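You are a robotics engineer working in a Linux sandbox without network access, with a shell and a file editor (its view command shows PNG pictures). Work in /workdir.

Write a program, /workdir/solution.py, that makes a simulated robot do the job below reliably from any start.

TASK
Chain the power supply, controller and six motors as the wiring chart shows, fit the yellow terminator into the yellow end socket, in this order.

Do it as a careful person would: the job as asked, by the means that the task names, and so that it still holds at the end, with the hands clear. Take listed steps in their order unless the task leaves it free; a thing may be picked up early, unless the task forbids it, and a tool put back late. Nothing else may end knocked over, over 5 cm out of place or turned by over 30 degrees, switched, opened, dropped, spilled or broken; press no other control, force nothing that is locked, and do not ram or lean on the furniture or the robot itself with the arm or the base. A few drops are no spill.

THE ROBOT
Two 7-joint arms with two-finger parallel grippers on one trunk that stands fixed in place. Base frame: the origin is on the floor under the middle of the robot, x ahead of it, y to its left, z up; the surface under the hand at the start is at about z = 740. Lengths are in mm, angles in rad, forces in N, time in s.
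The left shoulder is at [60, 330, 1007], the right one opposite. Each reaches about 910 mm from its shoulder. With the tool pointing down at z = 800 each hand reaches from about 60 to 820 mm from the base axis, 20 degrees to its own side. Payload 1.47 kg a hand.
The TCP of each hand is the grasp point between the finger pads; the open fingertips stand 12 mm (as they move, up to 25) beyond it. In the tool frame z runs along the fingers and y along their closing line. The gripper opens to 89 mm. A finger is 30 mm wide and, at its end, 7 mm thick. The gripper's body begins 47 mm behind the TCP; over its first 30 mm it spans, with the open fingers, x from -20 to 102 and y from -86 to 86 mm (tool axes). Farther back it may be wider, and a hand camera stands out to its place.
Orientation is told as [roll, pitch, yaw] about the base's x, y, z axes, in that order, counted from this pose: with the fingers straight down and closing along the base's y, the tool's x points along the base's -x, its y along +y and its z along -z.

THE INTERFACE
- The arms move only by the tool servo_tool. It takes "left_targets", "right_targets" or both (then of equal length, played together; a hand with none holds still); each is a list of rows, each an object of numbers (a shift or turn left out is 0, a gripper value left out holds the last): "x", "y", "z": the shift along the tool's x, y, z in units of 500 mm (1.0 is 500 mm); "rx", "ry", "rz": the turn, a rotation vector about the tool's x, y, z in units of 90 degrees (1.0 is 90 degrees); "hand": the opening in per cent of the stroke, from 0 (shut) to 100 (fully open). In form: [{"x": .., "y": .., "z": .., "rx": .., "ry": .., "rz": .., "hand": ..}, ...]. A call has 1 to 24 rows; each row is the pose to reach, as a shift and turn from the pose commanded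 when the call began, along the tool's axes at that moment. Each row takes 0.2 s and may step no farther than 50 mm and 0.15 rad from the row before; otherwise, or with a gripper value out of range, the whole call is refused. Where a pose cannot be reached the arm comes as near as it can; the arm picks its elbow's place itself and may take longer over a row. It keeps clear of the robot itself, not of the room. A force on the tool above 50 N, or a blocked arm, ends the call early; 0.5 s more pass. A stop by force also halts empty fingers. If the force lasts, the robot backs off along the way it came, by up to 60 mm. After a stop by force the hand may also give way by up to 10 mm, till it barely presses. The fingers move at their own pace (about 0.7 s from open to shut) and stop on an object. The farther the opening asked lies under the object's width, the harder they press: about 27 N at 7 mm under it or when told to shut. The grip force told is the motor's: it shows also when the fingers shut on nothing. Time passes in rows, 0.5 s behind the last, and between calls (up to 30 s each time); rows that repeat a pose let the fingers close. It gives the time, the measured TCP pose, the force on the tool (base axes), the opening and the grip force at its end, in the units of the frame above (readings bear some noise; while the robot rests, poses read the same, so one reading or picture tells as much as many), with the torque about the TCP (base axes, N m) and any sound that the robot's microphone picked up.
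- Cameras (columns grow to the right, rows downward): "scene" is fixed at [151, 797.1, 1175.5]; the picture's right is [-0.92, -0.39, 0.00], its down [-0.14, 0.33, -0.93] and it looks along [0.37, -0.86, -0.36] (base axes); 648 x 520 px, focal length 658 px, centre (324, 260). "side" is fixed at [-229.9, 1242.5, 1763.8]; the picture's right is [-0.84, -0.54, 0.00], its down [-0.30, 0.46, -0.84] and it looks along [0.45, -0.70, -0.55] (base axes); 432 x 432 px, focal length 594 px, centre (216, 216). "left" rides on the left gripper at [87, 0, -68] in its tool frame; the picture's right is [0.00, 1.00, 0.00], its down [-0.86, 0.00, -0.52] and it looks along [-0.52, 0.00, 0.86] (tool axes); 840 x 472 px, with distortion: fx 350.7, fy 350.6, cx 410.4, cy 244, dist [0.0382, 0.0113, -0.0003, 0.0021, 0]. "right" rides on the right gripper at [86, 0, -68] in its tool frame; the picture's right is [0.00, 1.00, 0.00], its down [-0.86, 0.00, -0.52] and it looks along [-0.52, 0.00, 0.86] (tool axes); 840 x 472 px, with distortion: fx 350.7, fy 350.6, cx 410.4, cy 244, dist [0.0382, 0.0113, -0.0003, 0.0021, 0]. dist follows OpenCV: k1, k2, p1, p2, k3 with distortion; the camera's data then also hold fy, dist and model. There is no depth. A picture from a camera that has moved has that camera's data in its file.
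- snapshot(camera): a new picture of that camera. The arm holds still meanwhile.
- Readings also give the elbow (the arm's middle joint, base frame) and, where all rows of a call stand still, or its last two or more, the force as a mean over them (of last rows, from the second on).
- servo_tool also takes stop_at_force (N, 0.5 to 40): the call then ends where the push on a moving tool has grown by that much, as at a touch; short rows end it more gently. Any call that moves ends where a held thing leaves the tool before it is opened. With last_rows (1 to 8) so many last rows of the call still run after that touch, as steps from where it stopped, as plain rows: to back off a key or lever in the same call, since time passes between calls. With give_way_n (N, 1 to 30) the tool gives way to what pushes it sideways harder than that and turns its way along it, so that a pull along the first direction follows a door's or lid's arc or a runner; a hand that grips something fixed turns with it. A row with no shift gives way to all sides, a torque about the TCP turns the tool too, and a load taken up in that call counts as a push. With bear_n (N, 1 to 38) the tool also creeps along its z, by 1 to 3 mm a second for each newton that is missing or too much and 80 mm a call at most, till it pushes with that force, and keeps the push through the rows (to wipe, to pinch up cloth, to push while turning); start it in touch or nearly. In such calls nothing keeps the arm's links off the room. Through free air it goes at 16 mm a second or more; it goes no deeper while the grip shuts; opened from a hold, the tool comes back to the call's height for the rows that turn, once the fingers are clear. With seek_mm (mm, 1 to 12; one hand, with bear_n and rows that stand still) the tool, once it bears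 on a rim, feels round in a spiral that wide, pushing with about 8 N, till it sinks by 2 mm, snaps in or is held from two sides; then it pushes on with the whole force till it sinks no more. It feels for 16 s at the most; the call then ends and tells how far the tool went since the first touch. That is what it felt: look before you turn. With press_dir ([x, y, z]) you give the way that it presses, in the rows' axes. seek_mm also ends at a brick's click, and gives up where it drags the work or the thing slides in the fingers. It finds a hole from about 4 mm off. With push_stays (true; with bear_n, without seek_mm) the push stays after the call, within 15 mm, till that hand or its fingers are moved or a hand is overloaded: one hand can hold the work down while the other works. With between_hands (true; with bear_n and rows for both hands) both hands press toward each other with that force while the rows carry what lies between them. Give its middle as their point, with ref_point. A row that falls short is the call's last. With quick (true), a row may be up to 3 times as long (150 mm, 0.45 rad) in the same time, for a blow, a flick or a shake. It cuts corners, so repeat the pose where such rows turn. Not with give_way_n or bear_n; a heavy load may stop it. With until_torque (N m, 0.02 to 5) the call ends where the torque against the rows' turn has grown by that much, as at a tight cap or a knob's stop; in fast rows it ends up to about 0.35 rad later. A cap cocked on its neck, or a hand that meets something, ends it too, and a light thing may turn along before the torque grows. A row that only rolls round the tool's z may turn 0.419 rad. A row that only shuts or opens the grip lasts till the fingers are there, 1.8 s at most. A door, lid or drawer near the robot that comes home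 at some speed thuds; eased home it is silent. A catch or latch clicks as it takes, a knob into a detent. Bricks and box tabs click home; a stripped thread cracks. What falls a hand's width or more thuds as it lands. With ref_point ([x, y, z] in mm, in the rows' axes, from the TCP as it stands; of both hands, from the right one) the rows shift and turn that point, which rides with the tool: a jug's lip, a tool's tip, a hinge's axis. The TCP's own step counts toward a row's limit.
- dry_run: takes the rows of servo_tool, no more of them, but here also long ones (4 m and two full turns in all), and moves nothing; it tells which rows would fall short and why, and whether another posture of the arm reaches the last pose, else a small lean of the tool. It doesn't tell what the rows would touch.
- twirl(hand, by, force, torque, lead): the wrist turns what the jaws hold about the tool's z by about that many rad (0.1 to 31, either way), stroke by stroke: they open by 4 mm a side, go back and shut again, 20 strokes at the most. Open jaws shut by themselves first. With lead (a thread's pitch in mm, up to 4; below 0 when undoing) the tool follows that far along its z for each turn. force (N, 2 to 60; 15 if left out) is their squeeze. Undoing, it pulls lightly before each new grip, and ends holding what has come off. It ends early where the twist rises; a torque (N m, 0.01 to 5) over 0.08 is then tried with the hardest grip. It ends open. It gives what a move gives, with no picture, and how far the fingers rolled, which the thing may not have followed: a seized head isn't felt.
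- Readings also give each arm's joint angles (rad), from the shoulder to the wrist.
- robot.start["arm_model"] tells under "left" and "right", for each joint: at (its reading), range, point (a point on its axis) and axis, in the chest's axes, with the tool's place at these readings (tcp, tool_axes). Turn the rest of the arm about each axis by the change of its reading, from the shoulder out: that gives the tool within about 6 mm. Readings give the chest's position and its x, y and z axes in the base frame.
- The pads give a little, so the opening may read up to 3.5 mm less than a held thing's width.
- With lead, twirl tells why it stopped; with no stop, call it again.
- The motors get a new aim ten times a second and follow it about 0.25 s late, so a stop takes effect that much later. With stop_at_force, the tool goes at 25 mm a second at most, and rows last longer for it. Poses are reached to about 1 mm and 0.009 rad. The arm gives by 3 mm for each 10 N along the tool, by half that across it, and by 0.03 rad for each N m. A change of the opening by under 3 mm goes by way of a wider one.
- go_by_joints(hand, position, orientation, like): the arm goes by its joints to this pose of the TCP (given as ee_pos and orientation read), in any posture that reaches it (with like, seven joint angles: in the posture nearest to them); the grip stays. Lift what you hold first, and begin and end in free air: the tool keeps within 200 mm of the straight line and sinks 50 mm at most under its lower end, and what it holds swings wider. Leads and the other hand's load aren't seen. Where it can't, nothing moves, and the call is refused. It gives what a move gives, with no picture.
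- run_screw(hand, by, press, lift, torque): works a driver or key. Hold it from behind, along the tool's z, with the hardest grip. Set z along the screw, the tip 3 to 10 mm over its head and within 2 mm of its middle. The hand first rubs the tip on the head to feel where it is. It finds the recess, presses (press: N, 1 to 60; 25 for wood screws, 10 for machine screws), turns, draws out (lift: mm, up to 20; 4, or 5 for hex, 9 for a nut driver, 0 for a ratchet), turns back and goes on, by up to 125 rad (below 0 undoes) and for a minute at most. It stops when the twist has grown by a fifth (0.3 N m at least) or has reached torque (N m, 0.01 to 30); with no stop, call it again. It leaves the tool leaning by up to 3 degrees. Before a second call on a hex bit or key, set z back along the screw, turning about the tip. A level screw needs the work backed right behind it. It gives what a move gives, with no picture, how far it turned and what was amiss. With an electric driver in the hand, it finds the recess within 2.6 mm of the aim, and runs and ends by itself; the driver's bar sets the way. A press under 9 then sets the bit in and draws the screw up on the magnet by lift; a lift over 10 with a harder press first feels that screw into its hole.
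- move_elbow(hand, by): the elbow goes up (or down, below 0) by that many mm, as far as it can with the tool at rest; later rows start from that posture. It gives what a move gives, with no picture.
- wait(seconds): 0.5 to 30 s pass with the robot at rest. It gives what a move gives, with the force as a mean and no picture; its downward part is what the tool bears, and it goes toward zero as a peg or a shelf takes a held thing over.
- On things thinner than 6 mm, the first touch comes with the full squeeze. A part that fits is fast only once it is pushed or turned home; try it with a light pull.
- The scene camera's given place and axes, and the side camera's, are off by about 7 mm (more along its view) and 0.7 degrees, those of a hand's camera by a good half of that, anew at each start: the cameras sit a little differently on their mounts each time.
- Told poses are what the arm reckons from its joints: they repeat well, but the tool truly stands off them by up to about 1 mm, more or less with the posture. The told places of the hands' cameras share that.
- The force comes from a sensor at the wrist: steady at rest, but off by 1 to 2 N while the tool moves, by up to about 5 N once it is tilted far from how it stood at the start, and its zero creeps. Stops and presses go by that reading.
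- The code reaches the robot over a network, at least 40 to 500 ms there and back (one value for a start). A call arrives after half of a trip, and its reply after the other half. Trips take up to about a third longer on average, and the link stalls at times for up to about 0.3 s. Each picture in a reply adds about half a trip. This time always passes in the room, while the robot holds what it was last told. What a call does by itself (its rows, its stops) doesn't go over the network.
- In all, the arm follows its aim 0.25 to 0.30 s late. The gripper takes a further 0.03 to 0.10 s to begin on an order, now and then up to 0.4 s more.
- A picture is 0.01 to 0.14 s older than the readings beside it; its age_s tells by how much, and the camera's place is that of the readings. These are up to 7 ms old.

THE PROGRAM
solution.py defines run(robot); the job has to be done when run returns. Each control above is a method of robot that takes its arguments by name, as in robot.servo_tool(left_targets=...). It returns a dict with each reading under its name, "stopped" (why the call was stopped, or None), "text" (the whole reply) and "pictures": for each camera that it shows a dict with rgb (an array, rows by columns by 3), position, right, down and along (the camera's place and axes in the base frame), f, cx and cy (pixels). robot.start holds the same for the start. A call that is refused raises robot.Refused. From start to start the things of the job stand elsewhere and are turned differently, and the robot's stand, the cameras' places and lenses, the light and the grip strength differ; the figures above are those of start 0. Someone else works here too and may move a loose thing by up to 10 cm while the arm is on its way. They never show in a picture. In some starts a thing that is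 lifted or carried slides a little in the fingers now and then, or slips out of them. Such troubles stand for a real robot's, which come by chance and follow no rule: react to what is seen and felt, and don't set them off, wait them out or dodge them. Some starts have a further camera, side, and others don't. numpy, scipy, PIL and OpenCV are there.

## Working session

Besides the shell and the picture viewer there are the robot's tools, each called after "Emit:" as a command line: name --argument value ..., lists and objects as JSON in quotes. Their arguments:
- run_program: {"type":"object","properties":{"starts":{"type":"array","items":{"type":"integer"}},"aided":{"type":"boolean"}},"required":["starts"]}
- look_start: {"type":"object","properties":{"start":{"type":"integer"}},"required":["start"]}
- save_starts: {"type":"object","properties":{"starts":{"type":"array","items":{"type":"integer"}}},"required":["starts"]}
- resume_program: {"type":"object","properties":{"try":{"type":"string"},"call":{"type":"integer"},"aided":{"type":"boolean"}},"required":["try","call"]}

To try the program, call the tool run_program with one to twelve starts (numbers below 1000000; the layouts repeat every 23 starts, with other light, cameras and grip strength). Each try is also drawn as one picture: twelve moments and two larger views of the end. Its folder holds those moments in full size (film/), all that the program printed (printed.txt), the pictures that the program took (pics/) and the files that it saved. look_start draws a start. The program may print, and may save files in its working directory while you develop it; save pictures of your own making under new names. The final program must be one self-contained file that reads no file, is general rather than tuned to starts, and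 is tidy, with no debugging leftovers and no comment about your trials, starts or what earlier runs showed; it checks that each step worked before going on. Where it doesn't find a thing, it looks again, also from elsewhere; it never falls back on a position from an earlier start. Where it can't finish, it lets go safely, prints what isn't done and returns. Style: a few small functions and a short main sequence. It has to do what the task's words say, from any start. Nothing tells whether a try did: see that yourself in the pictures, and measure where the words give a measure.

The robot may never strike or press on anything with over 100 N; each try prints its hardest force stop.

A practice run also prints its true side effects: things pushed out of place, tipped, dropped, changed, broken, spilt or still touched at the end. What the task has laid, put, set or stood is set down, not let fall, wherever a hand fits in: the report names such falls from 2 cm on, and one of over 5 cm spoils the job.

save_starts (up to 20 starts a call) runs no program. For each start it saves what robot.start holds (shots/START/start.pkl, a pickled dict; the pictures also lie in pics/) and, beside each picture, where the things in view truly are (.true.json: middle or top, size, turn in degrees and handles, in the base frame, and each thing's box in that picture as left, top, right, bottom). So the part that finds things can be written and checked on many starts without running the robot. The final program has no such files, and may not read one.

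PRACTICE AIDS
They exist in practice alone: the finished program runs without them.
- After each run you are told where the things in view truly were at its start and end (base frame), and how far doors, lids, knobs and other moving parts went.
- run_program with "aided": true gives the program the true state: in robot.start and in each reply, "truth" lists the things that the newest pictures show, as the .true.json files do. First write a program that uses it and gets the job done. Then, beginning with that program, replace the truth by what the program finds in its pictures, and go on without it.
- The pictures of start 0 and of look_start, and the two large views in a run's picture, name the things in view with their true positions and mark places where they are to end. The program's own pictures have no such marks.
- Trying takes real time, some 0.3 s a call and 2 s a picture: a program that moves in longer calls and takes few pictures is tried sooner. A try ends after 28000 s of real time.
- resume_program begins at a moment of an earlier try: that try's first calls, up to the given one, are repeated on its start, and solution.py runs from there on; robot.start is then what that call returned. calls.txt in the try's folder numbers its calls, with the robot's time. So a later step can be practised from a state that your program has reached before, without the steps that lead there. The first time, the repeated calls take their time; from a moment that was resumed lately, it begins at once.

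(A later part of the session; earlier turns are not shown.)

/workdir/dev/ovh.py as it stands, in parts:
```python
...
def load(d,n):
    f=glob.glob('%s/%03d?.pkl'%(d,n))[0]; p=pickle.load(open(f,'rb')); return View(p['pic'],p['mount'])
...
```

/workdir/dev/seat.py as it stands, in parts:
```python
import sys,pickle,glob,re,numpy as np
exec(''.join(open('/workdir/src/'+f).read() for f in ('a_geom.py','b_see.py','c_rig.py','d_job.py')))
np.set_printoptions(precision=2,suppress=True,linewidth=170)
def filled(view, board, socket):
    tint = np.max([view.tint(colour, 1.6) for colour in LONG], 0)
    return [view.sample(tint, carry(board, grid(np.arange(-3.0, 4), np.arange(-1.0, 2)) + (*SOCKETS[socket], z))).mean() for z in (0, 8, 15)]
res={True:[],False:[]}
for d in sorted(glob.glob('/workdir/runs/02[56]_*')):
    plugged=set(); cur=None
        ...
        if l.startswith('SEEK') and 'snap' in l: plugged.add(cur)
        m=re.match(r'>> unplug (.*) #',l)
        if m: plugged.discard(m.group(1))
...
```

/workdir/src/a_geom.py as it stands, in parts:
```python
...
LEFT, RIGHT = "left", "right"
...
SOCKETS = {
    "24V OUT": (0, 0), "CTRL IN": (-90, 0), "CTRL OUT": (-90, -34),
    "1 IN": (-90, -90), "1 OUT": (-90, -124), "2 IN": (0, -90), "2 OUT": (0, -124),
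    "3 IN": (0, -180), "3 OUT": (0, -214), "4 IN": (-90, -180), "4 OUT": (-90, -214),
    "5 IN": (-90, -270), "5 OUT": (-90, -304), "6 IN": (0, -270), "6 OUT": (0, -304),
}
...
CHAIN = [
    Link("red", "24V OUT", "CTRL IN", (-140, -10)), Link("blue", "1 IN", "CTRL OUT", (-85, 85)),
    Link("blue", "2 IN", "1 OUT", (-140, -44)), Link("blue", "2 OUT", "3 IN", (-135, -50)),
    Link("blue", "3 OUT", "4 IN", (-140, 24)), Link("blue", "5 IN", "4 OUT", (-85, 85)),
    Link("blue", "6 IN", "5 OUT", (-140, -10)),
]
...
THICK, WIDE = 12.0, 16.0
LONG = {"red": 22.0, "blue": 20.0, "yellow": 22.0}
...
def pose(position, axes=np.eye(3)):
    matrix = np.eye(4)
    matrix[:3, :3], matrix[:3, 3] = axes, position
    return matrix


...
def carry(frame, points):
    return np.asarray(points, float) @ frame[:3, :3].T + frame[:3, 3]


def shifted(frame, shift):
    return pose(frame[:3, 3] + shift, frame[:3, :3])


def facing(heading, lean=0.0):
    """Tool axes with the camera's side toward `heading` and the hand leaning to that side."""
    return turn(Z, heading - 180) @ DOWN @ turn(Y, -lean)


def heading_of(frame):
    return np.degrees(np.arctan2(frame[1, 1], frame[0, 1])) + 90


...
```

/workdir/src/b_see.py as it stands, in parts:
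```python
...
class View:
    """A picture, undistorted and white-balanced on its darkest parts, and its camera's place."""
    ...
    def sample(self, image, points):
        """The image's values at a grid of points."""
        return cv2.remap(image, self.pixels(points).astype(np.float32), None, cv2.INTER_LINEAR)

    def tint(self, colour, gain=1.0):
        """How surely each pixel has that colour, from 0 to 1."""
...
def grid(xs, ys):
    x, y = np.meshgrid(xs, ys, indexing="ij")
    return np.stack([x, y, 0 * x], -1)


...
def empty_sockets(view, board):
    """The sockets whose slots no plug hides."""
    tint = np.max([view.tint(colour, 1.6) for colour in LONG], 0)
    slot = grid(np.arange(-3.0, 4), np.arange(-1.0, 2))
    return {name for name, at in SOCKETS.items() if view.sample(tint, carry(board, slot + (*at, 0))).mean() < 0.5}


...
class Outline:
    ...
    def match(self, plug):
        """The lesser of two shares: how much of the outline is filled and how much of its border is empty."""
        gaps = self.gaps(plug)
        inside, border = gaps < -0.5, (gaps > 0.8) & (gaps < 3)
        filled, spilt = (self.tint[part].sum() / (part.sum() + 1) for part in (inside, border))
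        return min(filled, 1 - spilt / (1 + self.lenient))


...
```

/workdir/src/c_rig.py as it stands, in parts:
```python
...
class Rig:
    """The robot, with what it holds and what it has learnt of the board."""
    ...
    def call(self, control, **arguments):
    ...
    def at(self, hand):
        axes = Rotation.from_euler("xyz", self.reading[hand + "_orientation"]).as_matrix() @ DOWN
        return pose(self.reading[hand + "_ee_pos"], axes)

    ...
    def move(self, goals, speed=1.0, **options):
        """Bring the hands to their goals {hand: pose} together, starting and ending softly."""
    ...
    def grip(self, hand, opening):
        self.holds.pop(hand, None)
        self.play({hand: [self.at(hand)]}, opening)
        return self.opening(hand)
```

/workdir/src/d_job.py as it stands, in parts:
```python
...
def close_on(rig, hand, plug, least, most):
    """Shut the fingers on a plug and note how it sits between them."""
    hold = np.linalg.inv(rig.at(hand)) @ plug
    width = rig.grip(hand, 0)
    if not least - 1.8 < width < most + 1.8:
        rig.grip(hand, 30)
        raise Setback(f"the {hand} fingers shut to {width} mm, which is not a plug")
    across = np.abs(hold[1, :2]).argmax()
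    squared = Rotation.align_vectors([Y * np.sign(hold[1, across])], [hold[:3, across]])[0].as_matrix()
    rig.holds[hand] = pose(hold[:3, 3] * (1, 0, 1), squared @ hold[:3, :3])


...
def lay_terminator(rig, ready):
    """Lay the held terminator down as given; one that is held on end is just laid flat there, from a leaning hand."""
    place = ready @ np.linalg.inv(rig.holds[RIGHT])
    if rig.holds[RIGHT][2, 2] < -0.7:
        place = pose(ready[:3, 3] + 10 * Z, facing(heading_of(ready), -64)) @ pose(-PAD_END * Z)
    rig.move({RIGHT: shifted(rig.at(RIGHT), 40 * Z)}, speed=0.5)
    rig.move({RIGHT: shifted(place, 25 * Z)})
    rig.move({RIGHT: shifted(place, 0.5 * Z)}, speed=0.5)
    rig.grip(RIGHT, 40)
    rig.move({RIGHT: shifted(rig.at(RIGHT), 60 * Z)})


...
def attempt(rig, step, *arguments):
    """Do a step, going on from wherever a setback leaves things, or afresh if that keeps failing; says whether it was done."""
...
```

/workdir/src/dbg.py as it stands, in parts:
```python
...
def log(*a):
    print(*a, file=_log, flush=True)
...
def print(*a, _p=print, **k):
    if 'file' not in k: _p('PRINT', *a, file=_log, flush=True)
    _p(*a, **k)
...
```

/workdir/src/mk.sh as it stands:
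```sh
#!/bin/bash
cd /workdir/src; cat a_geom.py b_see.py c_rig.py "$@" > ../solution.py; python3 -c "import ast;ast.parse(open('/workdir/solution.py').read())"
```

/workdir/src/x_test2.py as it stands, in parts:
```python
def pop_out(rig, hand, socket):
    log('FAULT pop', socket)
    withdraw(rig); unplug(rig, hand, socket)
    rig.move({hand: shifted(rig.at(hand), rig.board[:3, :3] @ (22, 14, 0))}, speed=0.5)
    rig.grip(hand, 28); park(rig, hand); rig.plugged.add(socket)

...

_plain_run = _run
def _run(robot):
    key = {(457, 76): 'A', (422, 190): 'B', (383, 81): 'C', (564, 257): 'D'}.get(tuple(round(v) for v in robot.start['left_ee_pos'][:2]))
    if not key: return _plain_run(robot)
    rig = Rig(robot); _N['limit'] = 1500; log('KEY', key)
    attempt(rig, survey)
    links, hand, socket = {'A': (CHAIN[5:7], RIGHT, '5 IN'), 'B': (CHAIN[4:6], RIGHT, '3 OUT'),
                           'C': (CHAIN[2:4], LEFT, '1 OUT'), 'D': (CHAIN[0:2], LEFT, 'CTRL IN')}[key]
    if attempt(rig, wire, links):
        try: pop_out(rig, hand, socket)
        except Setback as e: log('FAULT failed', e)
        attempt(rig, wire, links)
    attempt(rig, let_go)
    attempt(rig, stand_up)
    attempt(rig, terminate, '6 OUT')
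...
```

View /workdir/runs/028_start37/film.png

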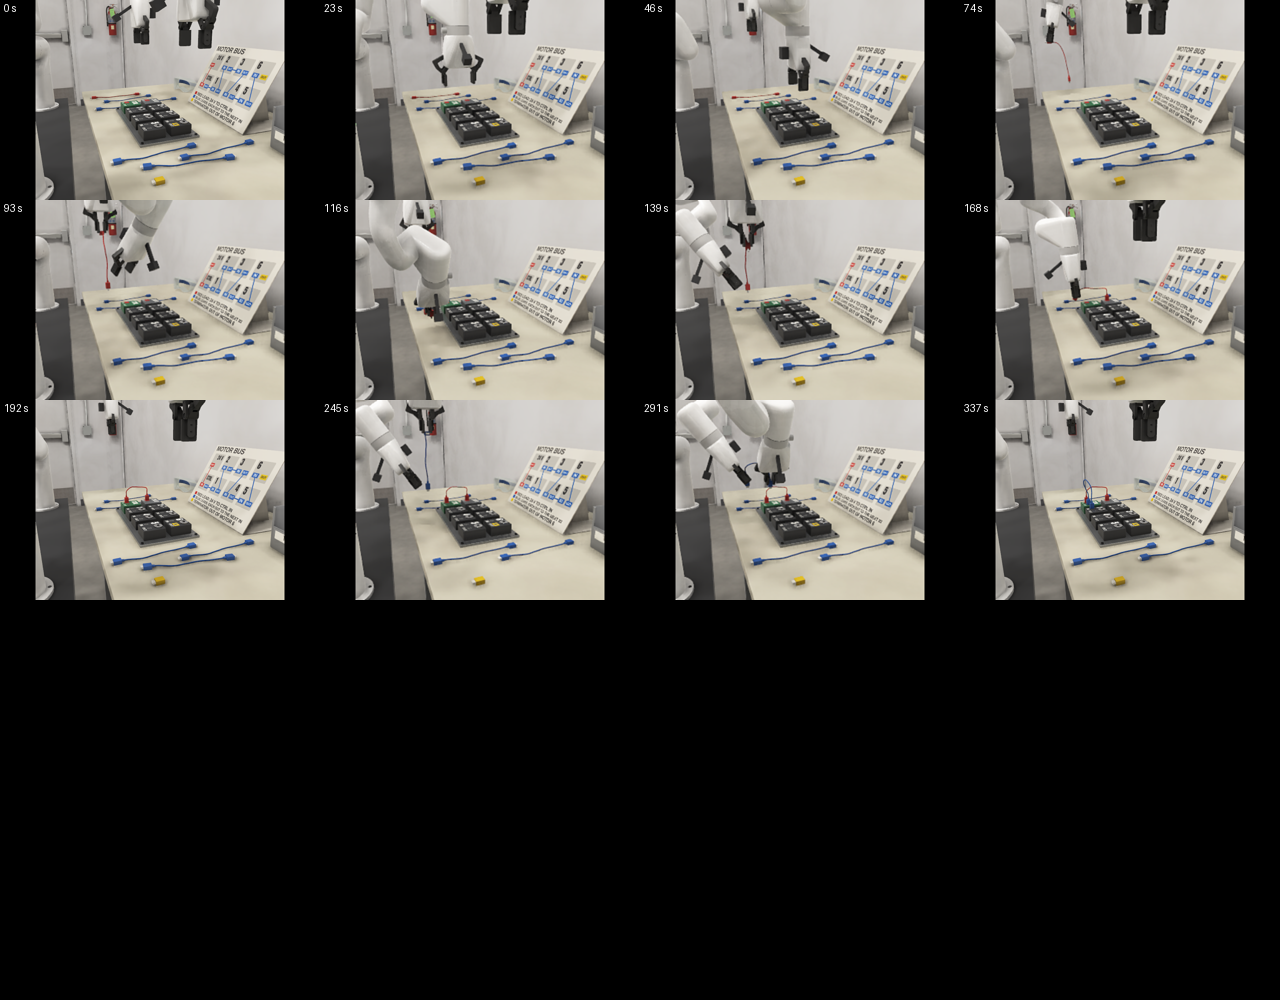

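```bash
cd /workdir; for d in runs/*_start17 runs/*_start19 runs/*_start5 runs/*_start4; do echo $d $(tail -1 $d/calls.txt) '|' $(tail -1 $d/log.txt 2>/dev/null | cut -c1-110) '|' $(tail -1 $d/printed.txt | cut -c1-60); done; cd src; cat > e12.py <<'EOF'
def run(robot):
    np.set_printoptions(precision=2, suppress=True, linewidth=170)
    rig = Rig(robot)
    def show(tag):
        r = rig.reading
        print(tag, round(r['time_s'],2), np.array(r['right_ee_pos']), r['right_opening'], 'F', np.array(r['right_contact_force']), (r.get('stopped') or '')[:40], rig.sounds); rig.sounds = ''
    show('start')
    rig.grip(RIGHT, 0); show('shut')
EOF
./mk.sh e12.py
```

```text
runs/009_start17 22 68.7 s servo_tool | #22 t69 servo r [ 399. -360. 1080.] w88.8 F[0. 0. 0.] q[ 1.1 -0.8 -0.8 2.1 -0.5 1.6 0.5] | <run_path>.Setback: the sockets could not be made out
runs/011_start17 186 382.0 s servo_tool | #186 t382 servo r [ 398. -399. 1080.] w59.6 F[0. 0. 0.] q[ 0.8 -0.7 -0.7 2.1 -0.4 1.5 0.2] | Not done; still empty: CTRL OUT, 1 IN, 1 OUT, 2 IN, 2 OUT, 3
runs/015_start17 243 498.1 s go_by_joints | #243 t498 go_by r (400,-400,1080) w36.0 F1 q -0.1 -0.5 -0.1 2.1 -0.0 1.4 -0.2 | Not done; still empty: CTRL OUT, 1 IN, 1 OUT, 2 IN, 2 OUT, 3
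runs/016_start17 1235 2881.3 s servo_tool | #1235 t2881 servo r (400,-400,1080) w26.0 F0 q -0.1 -0.5 -0.1 2.1 -0.1 1.4 -0.2 | Setback in terminate: the plug did not snap into 6 OUT
runs/017_start17 255 523.7 s servo_tool | #255 t524 servo r (525,-64,800) w12.4 F3 q 0.4 0.5 0.2 2.0 -0.1 0.7 -1.7 | <run_path>.Abort: dev time limit
runs/018_start17 133 285.6 s servo_tool | #133 t286 servo l (400,400,1081) w22.0 F0 q -0.0 -0.4 -0.1 2.1 -0.1 1.4 -0.2 |
runs/019_start17 234 521.8 s servo_tool | #234 t522 servo l (400,400,1081) w23.6 F0 q -0.1 -0.4 -0.1 2.1 -0.0 1.4 -0.2 | Setback in connect: no way was seen to take the hanging plug
runs/009_start19 76 186.6 s servo_tool | #73 t187 servo l [287. -71. 947.] w14.4 F[0. 0. 0.] q[ 1.4 -0.1 -0.1 2.3 -0.8 0.9 -1.4] | FAIL h a move was cut short: out of reach
runs/011_start19 98 228.1 s servo_tool | #98 t228 servo l [ 400. 400. 1079.] w60.0 F[ 0. -0. 0.] q[-2.2 -0.6 1.4 1.7 -2.6 -1.6 2.3] | Not done; still empty: 24V OUT, CTRL IN, CTRL OUT, 1 IN, 1 O
runs/015_start19 688 1493.6 s servo_tool | #688 t1494 servo l (400,400,1079) w88.8 F1 q -0.0 -0.4 -0.1 2.1 -0.1 1.4 -0.1 | Not done; still empty: 6 OUT
runs/016_start19 58 146.1 s servo_tool | #58 t146 servo l (400,400,1080) w88.8 F1 q -0.1 -0.4 -0.0 2.1 -0.0 1.4 -0.2 |
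runs/017_start19 223 521.8 s go_by_joints | #223 t522 go_by r (400,-400,1080) w36.0 F1 q -0.0 -0.4 -0.1 2.1 -0.1 1.4 -0.2 | <run_path>.Abort: dev time limit
runs/018_start19 145 330.6 s servo_tool | #145 t331 servo l (400,400,1080) w21.9 F1 q -0.1 -0.4 -0.1 2.1 -0.0 1.4 -0.2 | Setback in connect: the plug slipped out of the right hand
runs/019_start19 167 392.4 s servo_tool | #167 t392 servo l (400,400,1080) w21.9 F1 q -0.1 -0.5 -0.1 2.1 -0.0 1.4 -0.1 | Setback in connect: the plug slipped out of the left hand
runs/008_start5 55 80.9 s snapshot | | OFF left [-0.78 -0.92 -3.2 ] [ 0.01 -0. -0. ] []
runs/015_start5 671 1380.7 s servo_tool | #671 t1381 servo l (401,400,1080) w88.8 F1 q -0.1 -0.4 -0.1 2.1 -0.0 1.4 -0.2 | Not done; still empty: 6 OUT
runs/016_start5 87 201.8 s servo_tool | #87 t202 servo r (400,-400,1080) w25.9 F1 q -0.1 -0.4 -0.1 2.1 -0.0 1.4 -0.2 | Setback in terminate: the right fingers shut to 0.0 mm, whic
runs/017_start5 239 521.4 s servo_tool | #239 t521 servo r (489,-65,771) w28.0 F1 q 0.2 0.5 0.4 2.1 -0.3 0.6 -2.4 | <run_path>.Abort: dev time limit
runs/018_start5 228 481.3 s servo_tool | PRINT ABORT dev time limit | ABORT dev time limit
runs/019_start5 171 385.1 s servo_tool | #171 t385 servo l (400,400,1080) w22.1 F0 q -0.1 -0.4 -0.1 2.1 -0.0 1.4 -0.2 | Setback in connect: the plug slipped out of the right hand
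runs/023_start5 285 600.7 s servo_tool | PRINT ABORT dev time limit | ABORT dev time limit
runs/024_start5 299 623.2 s snapshot | PRINT ABORT dev time limit | ABORT dev time limit
runs/028_start5 474 979.4 s servo_tool | PRINT C ['1 OUT', '2 IN', '2 OUT', '3 IN'] | C ['1 OUT', '2 IN', '2 OUT', '3 IN']
runs/008_start4 56 90.8 s snapshot | | OFF left [ 1.52 3.4 -4.8 ] [-0.01 0. 0. ] []
runs/017_start4 243 522.6 s go_by_joints | >> hang_lead right #243 | <run_path>.Abort: dev time limit
runs/018_start4 223 480.8 s snapshot | PRINT ABORT dev time limit | ABORT dev time limit
runs/019_start4 151 364.2 s servo_tool | #151 t364 servo l (400,400,1080) w22.1 F1 q -0.1 -0.4 -0.1 2.1 -0.0 1.4 -0.2 | Setback in connect: the plug slipped out of the right hand
```

Emit:
resume_program --try "028_start37" --call 178

```text
start 37: the program ran to its end; ended at 355 s after 1 calls; force stops 0; side effects: the physics blew up; bus lead4 is still touched; bus lead5 is still touched; picture: runs/029_start37/film.png
truly, at the start (base frame, mm): red lead middle [400.0, 393.0, 743.0]; red plug middle [288.0, 400.0, 746.0], turned -93.0 degrees; red plug middle [513.0, 386.0, 746.0], turned -93.0 degrees; blue lead middle [447.0, 316.0, 743.0]; blue plug middle [336.0, 302.0, 746.0], turned -83.0 degrees; blue plug middle [557.0, 331.0, 746.0], turned -83.0 degrees; blue lead middle [545.0, 236.0, 743.0]; blue plug middle [434.0, 242.0, 746.0], turned -94.0 degrees; blue plug middle [657.0, 228.0, 746.0], turned -94.0 degrees; blue lead middle [399.0, 206.0, 743.0]; blue plug middle [288.0, 197.0, 746.0], turned -86.0 degrees; blue plug middle [510.0, 214.0, 746.0], turned -86.0 degrees; blue lead middle [386.0, -267.0, 743.0]; blue plug middle [275.0, -272.0, 746.0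], turned -87.0 degrees; blue plug middle [498.0, -262.0, 746.0], turned -87.0 degrees; blue lead middle [560.0, -310.0, 743.0]
start 354.2 [ 447.6 -316.5  770.7] 28.1 F [0.3 0.2 0.1]  
shut 354.9 [-1859.5  -662.2  1524.3] 53.2 F [  -4.2 2691.  -257.1] stopped in row 1: the simulation cannot  heard: snap, snap, snap, snap
```

```bash
cd /workdir/src; cat > e12.py <<'EOF'
def run(robot):
    np.set_printoptions(precision=2, suppress=True, linewidth=170)
    rig = Rig(robot)
    def show(tag):
        r = rig.reading
        print(tag, round(r['time_s'],2), np.array(r['right_ee_pos']), r['right_opening'], 'F', np.array(r['right_contact_force']), (r.get('stopped') or '')[:40], rig.sounds); rig.sounds = ''
    def pic(n): cv2.imwrite('p%s.jpg' % n, robot.snapshot(camera=RIGHT)['pictures'][RIGHT]['rgb'][..., ::-1])
    show('start'); pic(0)
    rig.call('wait', seconds=2); show('wait'); pic(1)
    rig.grip(RIGHT, 0); show('shut'); pic(2)
EOF
./mk.sh e12.py
```

```text
(no output)
```

Emit:
resume_program --try "028_start37" --call 178

```text
start 37: the program ran to its end; ended at 358 s after 5 calls; force stops 0; side effects: bus lead5 a is still touched; picture: runs/030_start37/film.png
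truly, at the start (base frame, mm): red lead middle [400.0, 393.0, 743.0]; red plug middle [288.0, 400.0, 746.0], turned -93.0 degrees; red plug middle [513.0, 386.0, 746.0], turned -93.0 degrees; blue lead middle [447.0, 316.0, 743.0]; blue plug middle [336.0, 302.0, 746.0], turned -83.0 degrees; blue plug middle [557.0, 331.0, 746.0], turned -83.0 degrees; blue lead middle [545.0, 236.0, 743.0]; blue plug middle [434.0, 242.0, 746.0], turned -94.0 degrees; blue plug middle [657.0, 228.0, 746.0], turned -94.0 degrees; blue lead middle [399.0, 206.0, 743.0]; blue plug middle [288.0, 197.0, 746.0], turned -86.0 degrees; blue plug middle [510.0, 214.0, 746.0], turned -86.0 degrees; blue lead middle [386.0, -267.0, 743.0]; blue plug middle [275.0, -272.0, 746.0], turned -87.0 degrees; blue plug middle [498.0, -262.0, 746.0], turned -87.0 degrees; blue lead middle [560.0, -310.0, 743.0]
truly, at the end (base frame, mm): red lead middle [449.0, 150.0, 833.0]; red plug middle [397.0, 132.0, 793.0], turned -180.0 degrees; red plug middle [487.0, 131.0, 793.0], turned 180.0 degrees; blue lead middle [447.0, 316.0, 743.0]; blue plug middle [336.0, 302.0, 746.0], turned -83.0 degrees; blue plug middle [557.0, 331.0, 746.0], turned -83.0 degrees; blue lead middle [545.0, 236.0, 743.0]; blue plug middle [434.0, 242.0, 746.0], turned -94.0 degrees; blue plug middle [657.0, 228.0, 746.0], turned -94.0 degrees; blue lead middle [399.0, 206.0, 743.0]; blue plug middle [288.0, 197.0, 746.0], turned -86.0 degrees; blue plug middle [510.0, 214.0, 746.0], turned -86.0 degrees; blue lead middle [386.0, -267.0, 743.0]; blue plug middle [275.0, -272.0, 746.0], turned -87.0 degrees; blue plug middle [498.0, -262.0, 746.0], turned -87.0 degrees; blue lead middle [560.0, -310.0, 743.0]
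start 354.2 [ 447.6 -316.5  770.7] 28.1 F [0.3 0.2 0.1]  
wait 357.0 [ 447.6 -316.6  770.9] 28.1 F [0.2 0.1 0.2]  
shut 358.2 [ 447.6 -316.6  770.9] 15.9 F [ 0.5 -0.1  0.4]
```

```bash
cd /workdir/src; cat > e12.py <<'EOF'
def run(robot):
    np.set_printoptions(precision=2, suppress=True, linewidth=170)
    rig = Rig(robot)
    def show(tag):
        r = rig.reading
        print(tag, round(r['time_s'],2), np.array(r['right_ee_pos']), r['right_opening'], r['right_gripper_force'], (r.get('stopped') or '')[:40], rig.sounds); rig.sounds = ''
    show('start')
    rig.grip(RIGHT, 15); show('15')
    rig.grip(RIGHT, 0); show('shut')
EOF
./mk.sh e12.py
```

```text
(no output)
```

Emit:
resume_program --try "028_start37" --call 178

```text
start 37: the program ran to its end; ended at 357 s after 2 calls; force stops 0; side effects: bus lead5 a is still touched; picture: runs/031_start37/film.png
truly, at the start (base frame, mm): red lead middle [400.0, 393.0, 743.0]; red plug middle [288.0, 400.0, 746.0], turned -93.0 degrees; red plug middle [513.0, 386.0, 746.0], turned -93.0 degrees; blue lead middle [447.0, 316.0, 743.0]; blue plug middle [336.0, 302.0, 746.0], turned -83.0 degrees; blue plug middle [557.0, 331.0, 746.0], turned -83.0 degrees; blue lead middle [545.0, 236.0, 743.0]; blue plug middle [434.0, 242.0, 746.0], turned -94.0 degrees; blue plug middle [657.0, 228.0, 746.0], turned -94.0 degrees; blue lead middle [399.0, 206.0, 743.0]; blue plug middle [288.0, 197.0, 746.0], turned -86.0 degrees; blue plug middle [510.0, 214.0, 746.0], turned -86.0 degrees; blue lead middle [386.0, -267.0, 743.0]; blue plug middle [275.0, -272.0, 746.0], turned -87.0 degrees; blue plug middle [498.0, -262.0, 746.0], turned -87.0 degrees; blue lead middle [560.0, -310.0,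 743.0]
truly, at the end (base frame, mm): red lead middle [449.0, 150.0, 833.0]; red plug middle [397.0, 132.0, 793.0], turned -180.0 degrees; red plug middle [487.0, 131.0, 793.0], turned 180.0 degrees; blue lead middle [447.0, 316.0, 743.0]; blue plug middle [336.0, 302.0, 746.0], turned -83.0 degrees; blue plug middle [557.0, 331.0, 746.0], turned -83.0 degrees; blue lead middle [545.0, 236.0, 743.0]; blue plug middle [434.0, 242.0, 746.0], turned -94.0 degrees; blue plug middle [657.0, 228.0, 746.0], turned -94.0 degrees; blue lead middle [399.0, 206.0, 743.0]; blue plug middle [288.0, 197.0, 746.0], turned -86.0 degrees; blue plug middle [510.0, 214.0, 746.0], turned -86.0 degrees; blue lead middle [386.0, -267.0, 743.0]; blue plug middle [275.0, -272.0, 746.0], turned -87.0 degrees; blue plug middle [498.0, -262.0, 746.0], turned -87.0 degrees; blue lead middle [560.0, -310.0, 743.0]
start 354.2 [ 447.6 -316.5  770.7] 28.1 0.1  
15 355.3 [ 447.6 -316.5  770.8] 15.9 2.1  
shut 356.9 [ 447.6 -316.5  770.8] 15.9 19.2
```

```bash
cd /workdir/src; python3 - <<'EOF'
def sub(f, a, b):
    s = open(f).read(); assert s.count(a) == 1, (f, a, s.count(a)); open(f, 'w').write(s.replace(a, b))
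sub('b_see.py', 'slot = grid(np.arange(-3.0, 4), np.arange(-1.0, 2))', 'slot = grid(*2 * [np.arange(-1.0, 2)])')
sub('d_job.py', '''    """Shut the fingers on a plug and note how it sits between them."""
    hold = np.linalg.inv(rig.at(hand)) @ plug
''', '''    """Shut the fingers on a plug, softly at first, and note how it sits between them."""
    hold = np.linalg.inv(rig.at(hand)) @ plug
    rig.grip(hand, min(most, WIDE) - 1)
''')
sub('d_job.py', '''    rig.move({RIGHT: shifted(place, 25 * Z)})
''', '''    rig.move({RIGHT: pose(place[:3, 3] + 45 * Z, facing(heading_of(place)))})
    rig.move({RIGHT: shifted(place, 25 * Z)})
''')
EOF
cd ..; python3 - <<'EOF'
s=open('dev/seat.py').read()
s=s.replace("""[view.sample(tint, carry(board, grid(np.arange(-3.0, 4), np.arange(-1.0, 2)) + (*SOCKETS[socket], z))).mean() for z in (0, 8, 15)]""","""[view.sample(tint, carry(board, grid(*2*[np.arange(-1.0, 2)]) + (*SOCKETS[socket], z))).mean() for z in (0,)]""")
s=s.replace("02[56]_*","02[68]_*").replace("m=re.match(r'>> unplug (.*) #',l)","m=re.match(r'>> unplug (?:left |right )?(.*) #',l)")
open('dev/seat.py','w').write(s)
EOF
python3 dev/seat.py; python3 - <<'EOF'
import pickle,numpy as np,glob
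exec(''.join(open('/workdir/src/'+f).read() for f in ('a_geom.py','b_see.py','c_rig.py','d_job.py')))
for f in ['028_start6/033r','028_start6/034r']+['028_start%d/%s'%(s,n) for s in (0,3,5) for n in ('019r','020r','021r','022r','033r','034r','035r','036r')]:
    try: p=pickle.load(open('/workdir/runs/%s.pkl'%f,'rb'))
    except: continue
    t=carry(np.linalg.inv(p['board']),p['at'][RIGHT][:3,3])
    if abs(t[2]-290)>4 or abs(t[1]+150)>50: continue
    v=View(p['pic'],p['mount']); tint=np.max([v.tint(c,1.6) for c in LONG],0)
    print(f,[round(float(v.sample(tint,carry(p['board'],grid(*2*[np.arange(-1.,2)])+(*SOCKETS[s],0))).mean()),2) for s in ('24V OUT','CTRL IN','6 OUT')])
EOF
```

```text
True 1579
[[1. 1. 1. 1. 1. 1. 1. 1. 1.]]
False 1263
[[0.   0.   0.   0.   0.   0.   0.11 0.19 1.  ]]
[1.] 026_start27 021l 24V OUT
[1.] 026_start27 021l CTRL IN
[1.] 026_start27 086r 24V OUT
[1.] 026_start27 086r CTRL IN
[1.] 026_start27 086r CTRL OUT
[1.] 026_start27 086r 1 IN
[1.] 026_start27 086r 1 OUT
[1.] 026_start27 086r 2 IN
[1.] /028_start5 070r 3 OUT
[1.] /028_start5 100r 3 OUT
[0.99] /028_start5 088r 3 OUT
[0.99] /028_start5 058r 3 OUT
[0.99] /028_start5 076r 3 OUT
[0.98] /028_start5 064r 3 OUT
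[0.98] /028_start5 094r 3 OUT
[0.97] /028_start5 082r 3 OUT
028_start6/033r [1.0, 0.29, 0.0]
028_start6/034r [1.0, 0.6, 0.0]
028_start3/033r [0.12, 0.2, 0.0]
028_start3/034r [0.14, 0.12, 0.0]
028_start5/033r [0.1, 0.08, 0.0]
028_start5/034r [0.14, 0.22, 0.0]
```

```bash
cd /workdir/src; sed -i 's/carry(board, slot + (\*at, 0))).mean() < 0.5}/carry(board, slot + (*at, 0))).mean() < 0.7}/' b_see.py; grep -c "mean() < 0.7}" b_see.py; python3 - <<'EOF'
s=open('x_test2.py').read()
s=s[:s.index('_plain_run = _run')]+'''_plain_run = _run
def _run(robot):
    if tuple(round(v) for v in robot.start['left_ee_pos'][::2]) != (424, 1060): return _plain_run(robot)
    rig = Rig(robot); log('KEY')
    attempt(rig, survey)
    if attempt(rig, wire, CHAIN[:2]):
        try: pop_out(rig, LEFT, 'CTRL IN')
        except Setback as e: log('FAULT failed', e)
    all(attempt(rig, wire, CHAIN[:n]) for n in range(2, 8))
    attempt(rig, let_go)
    attempt(rig, stand_up)
    attempt(rig, terminate, '6 OUT')
    attempt(rig, let_go); print('fault test', len(rig.plugged))
'''
open('x_test3.py','w').write(s)
EOF
./mk.sh d_job.py dbg.py x_test3.py
```

```text
1
```

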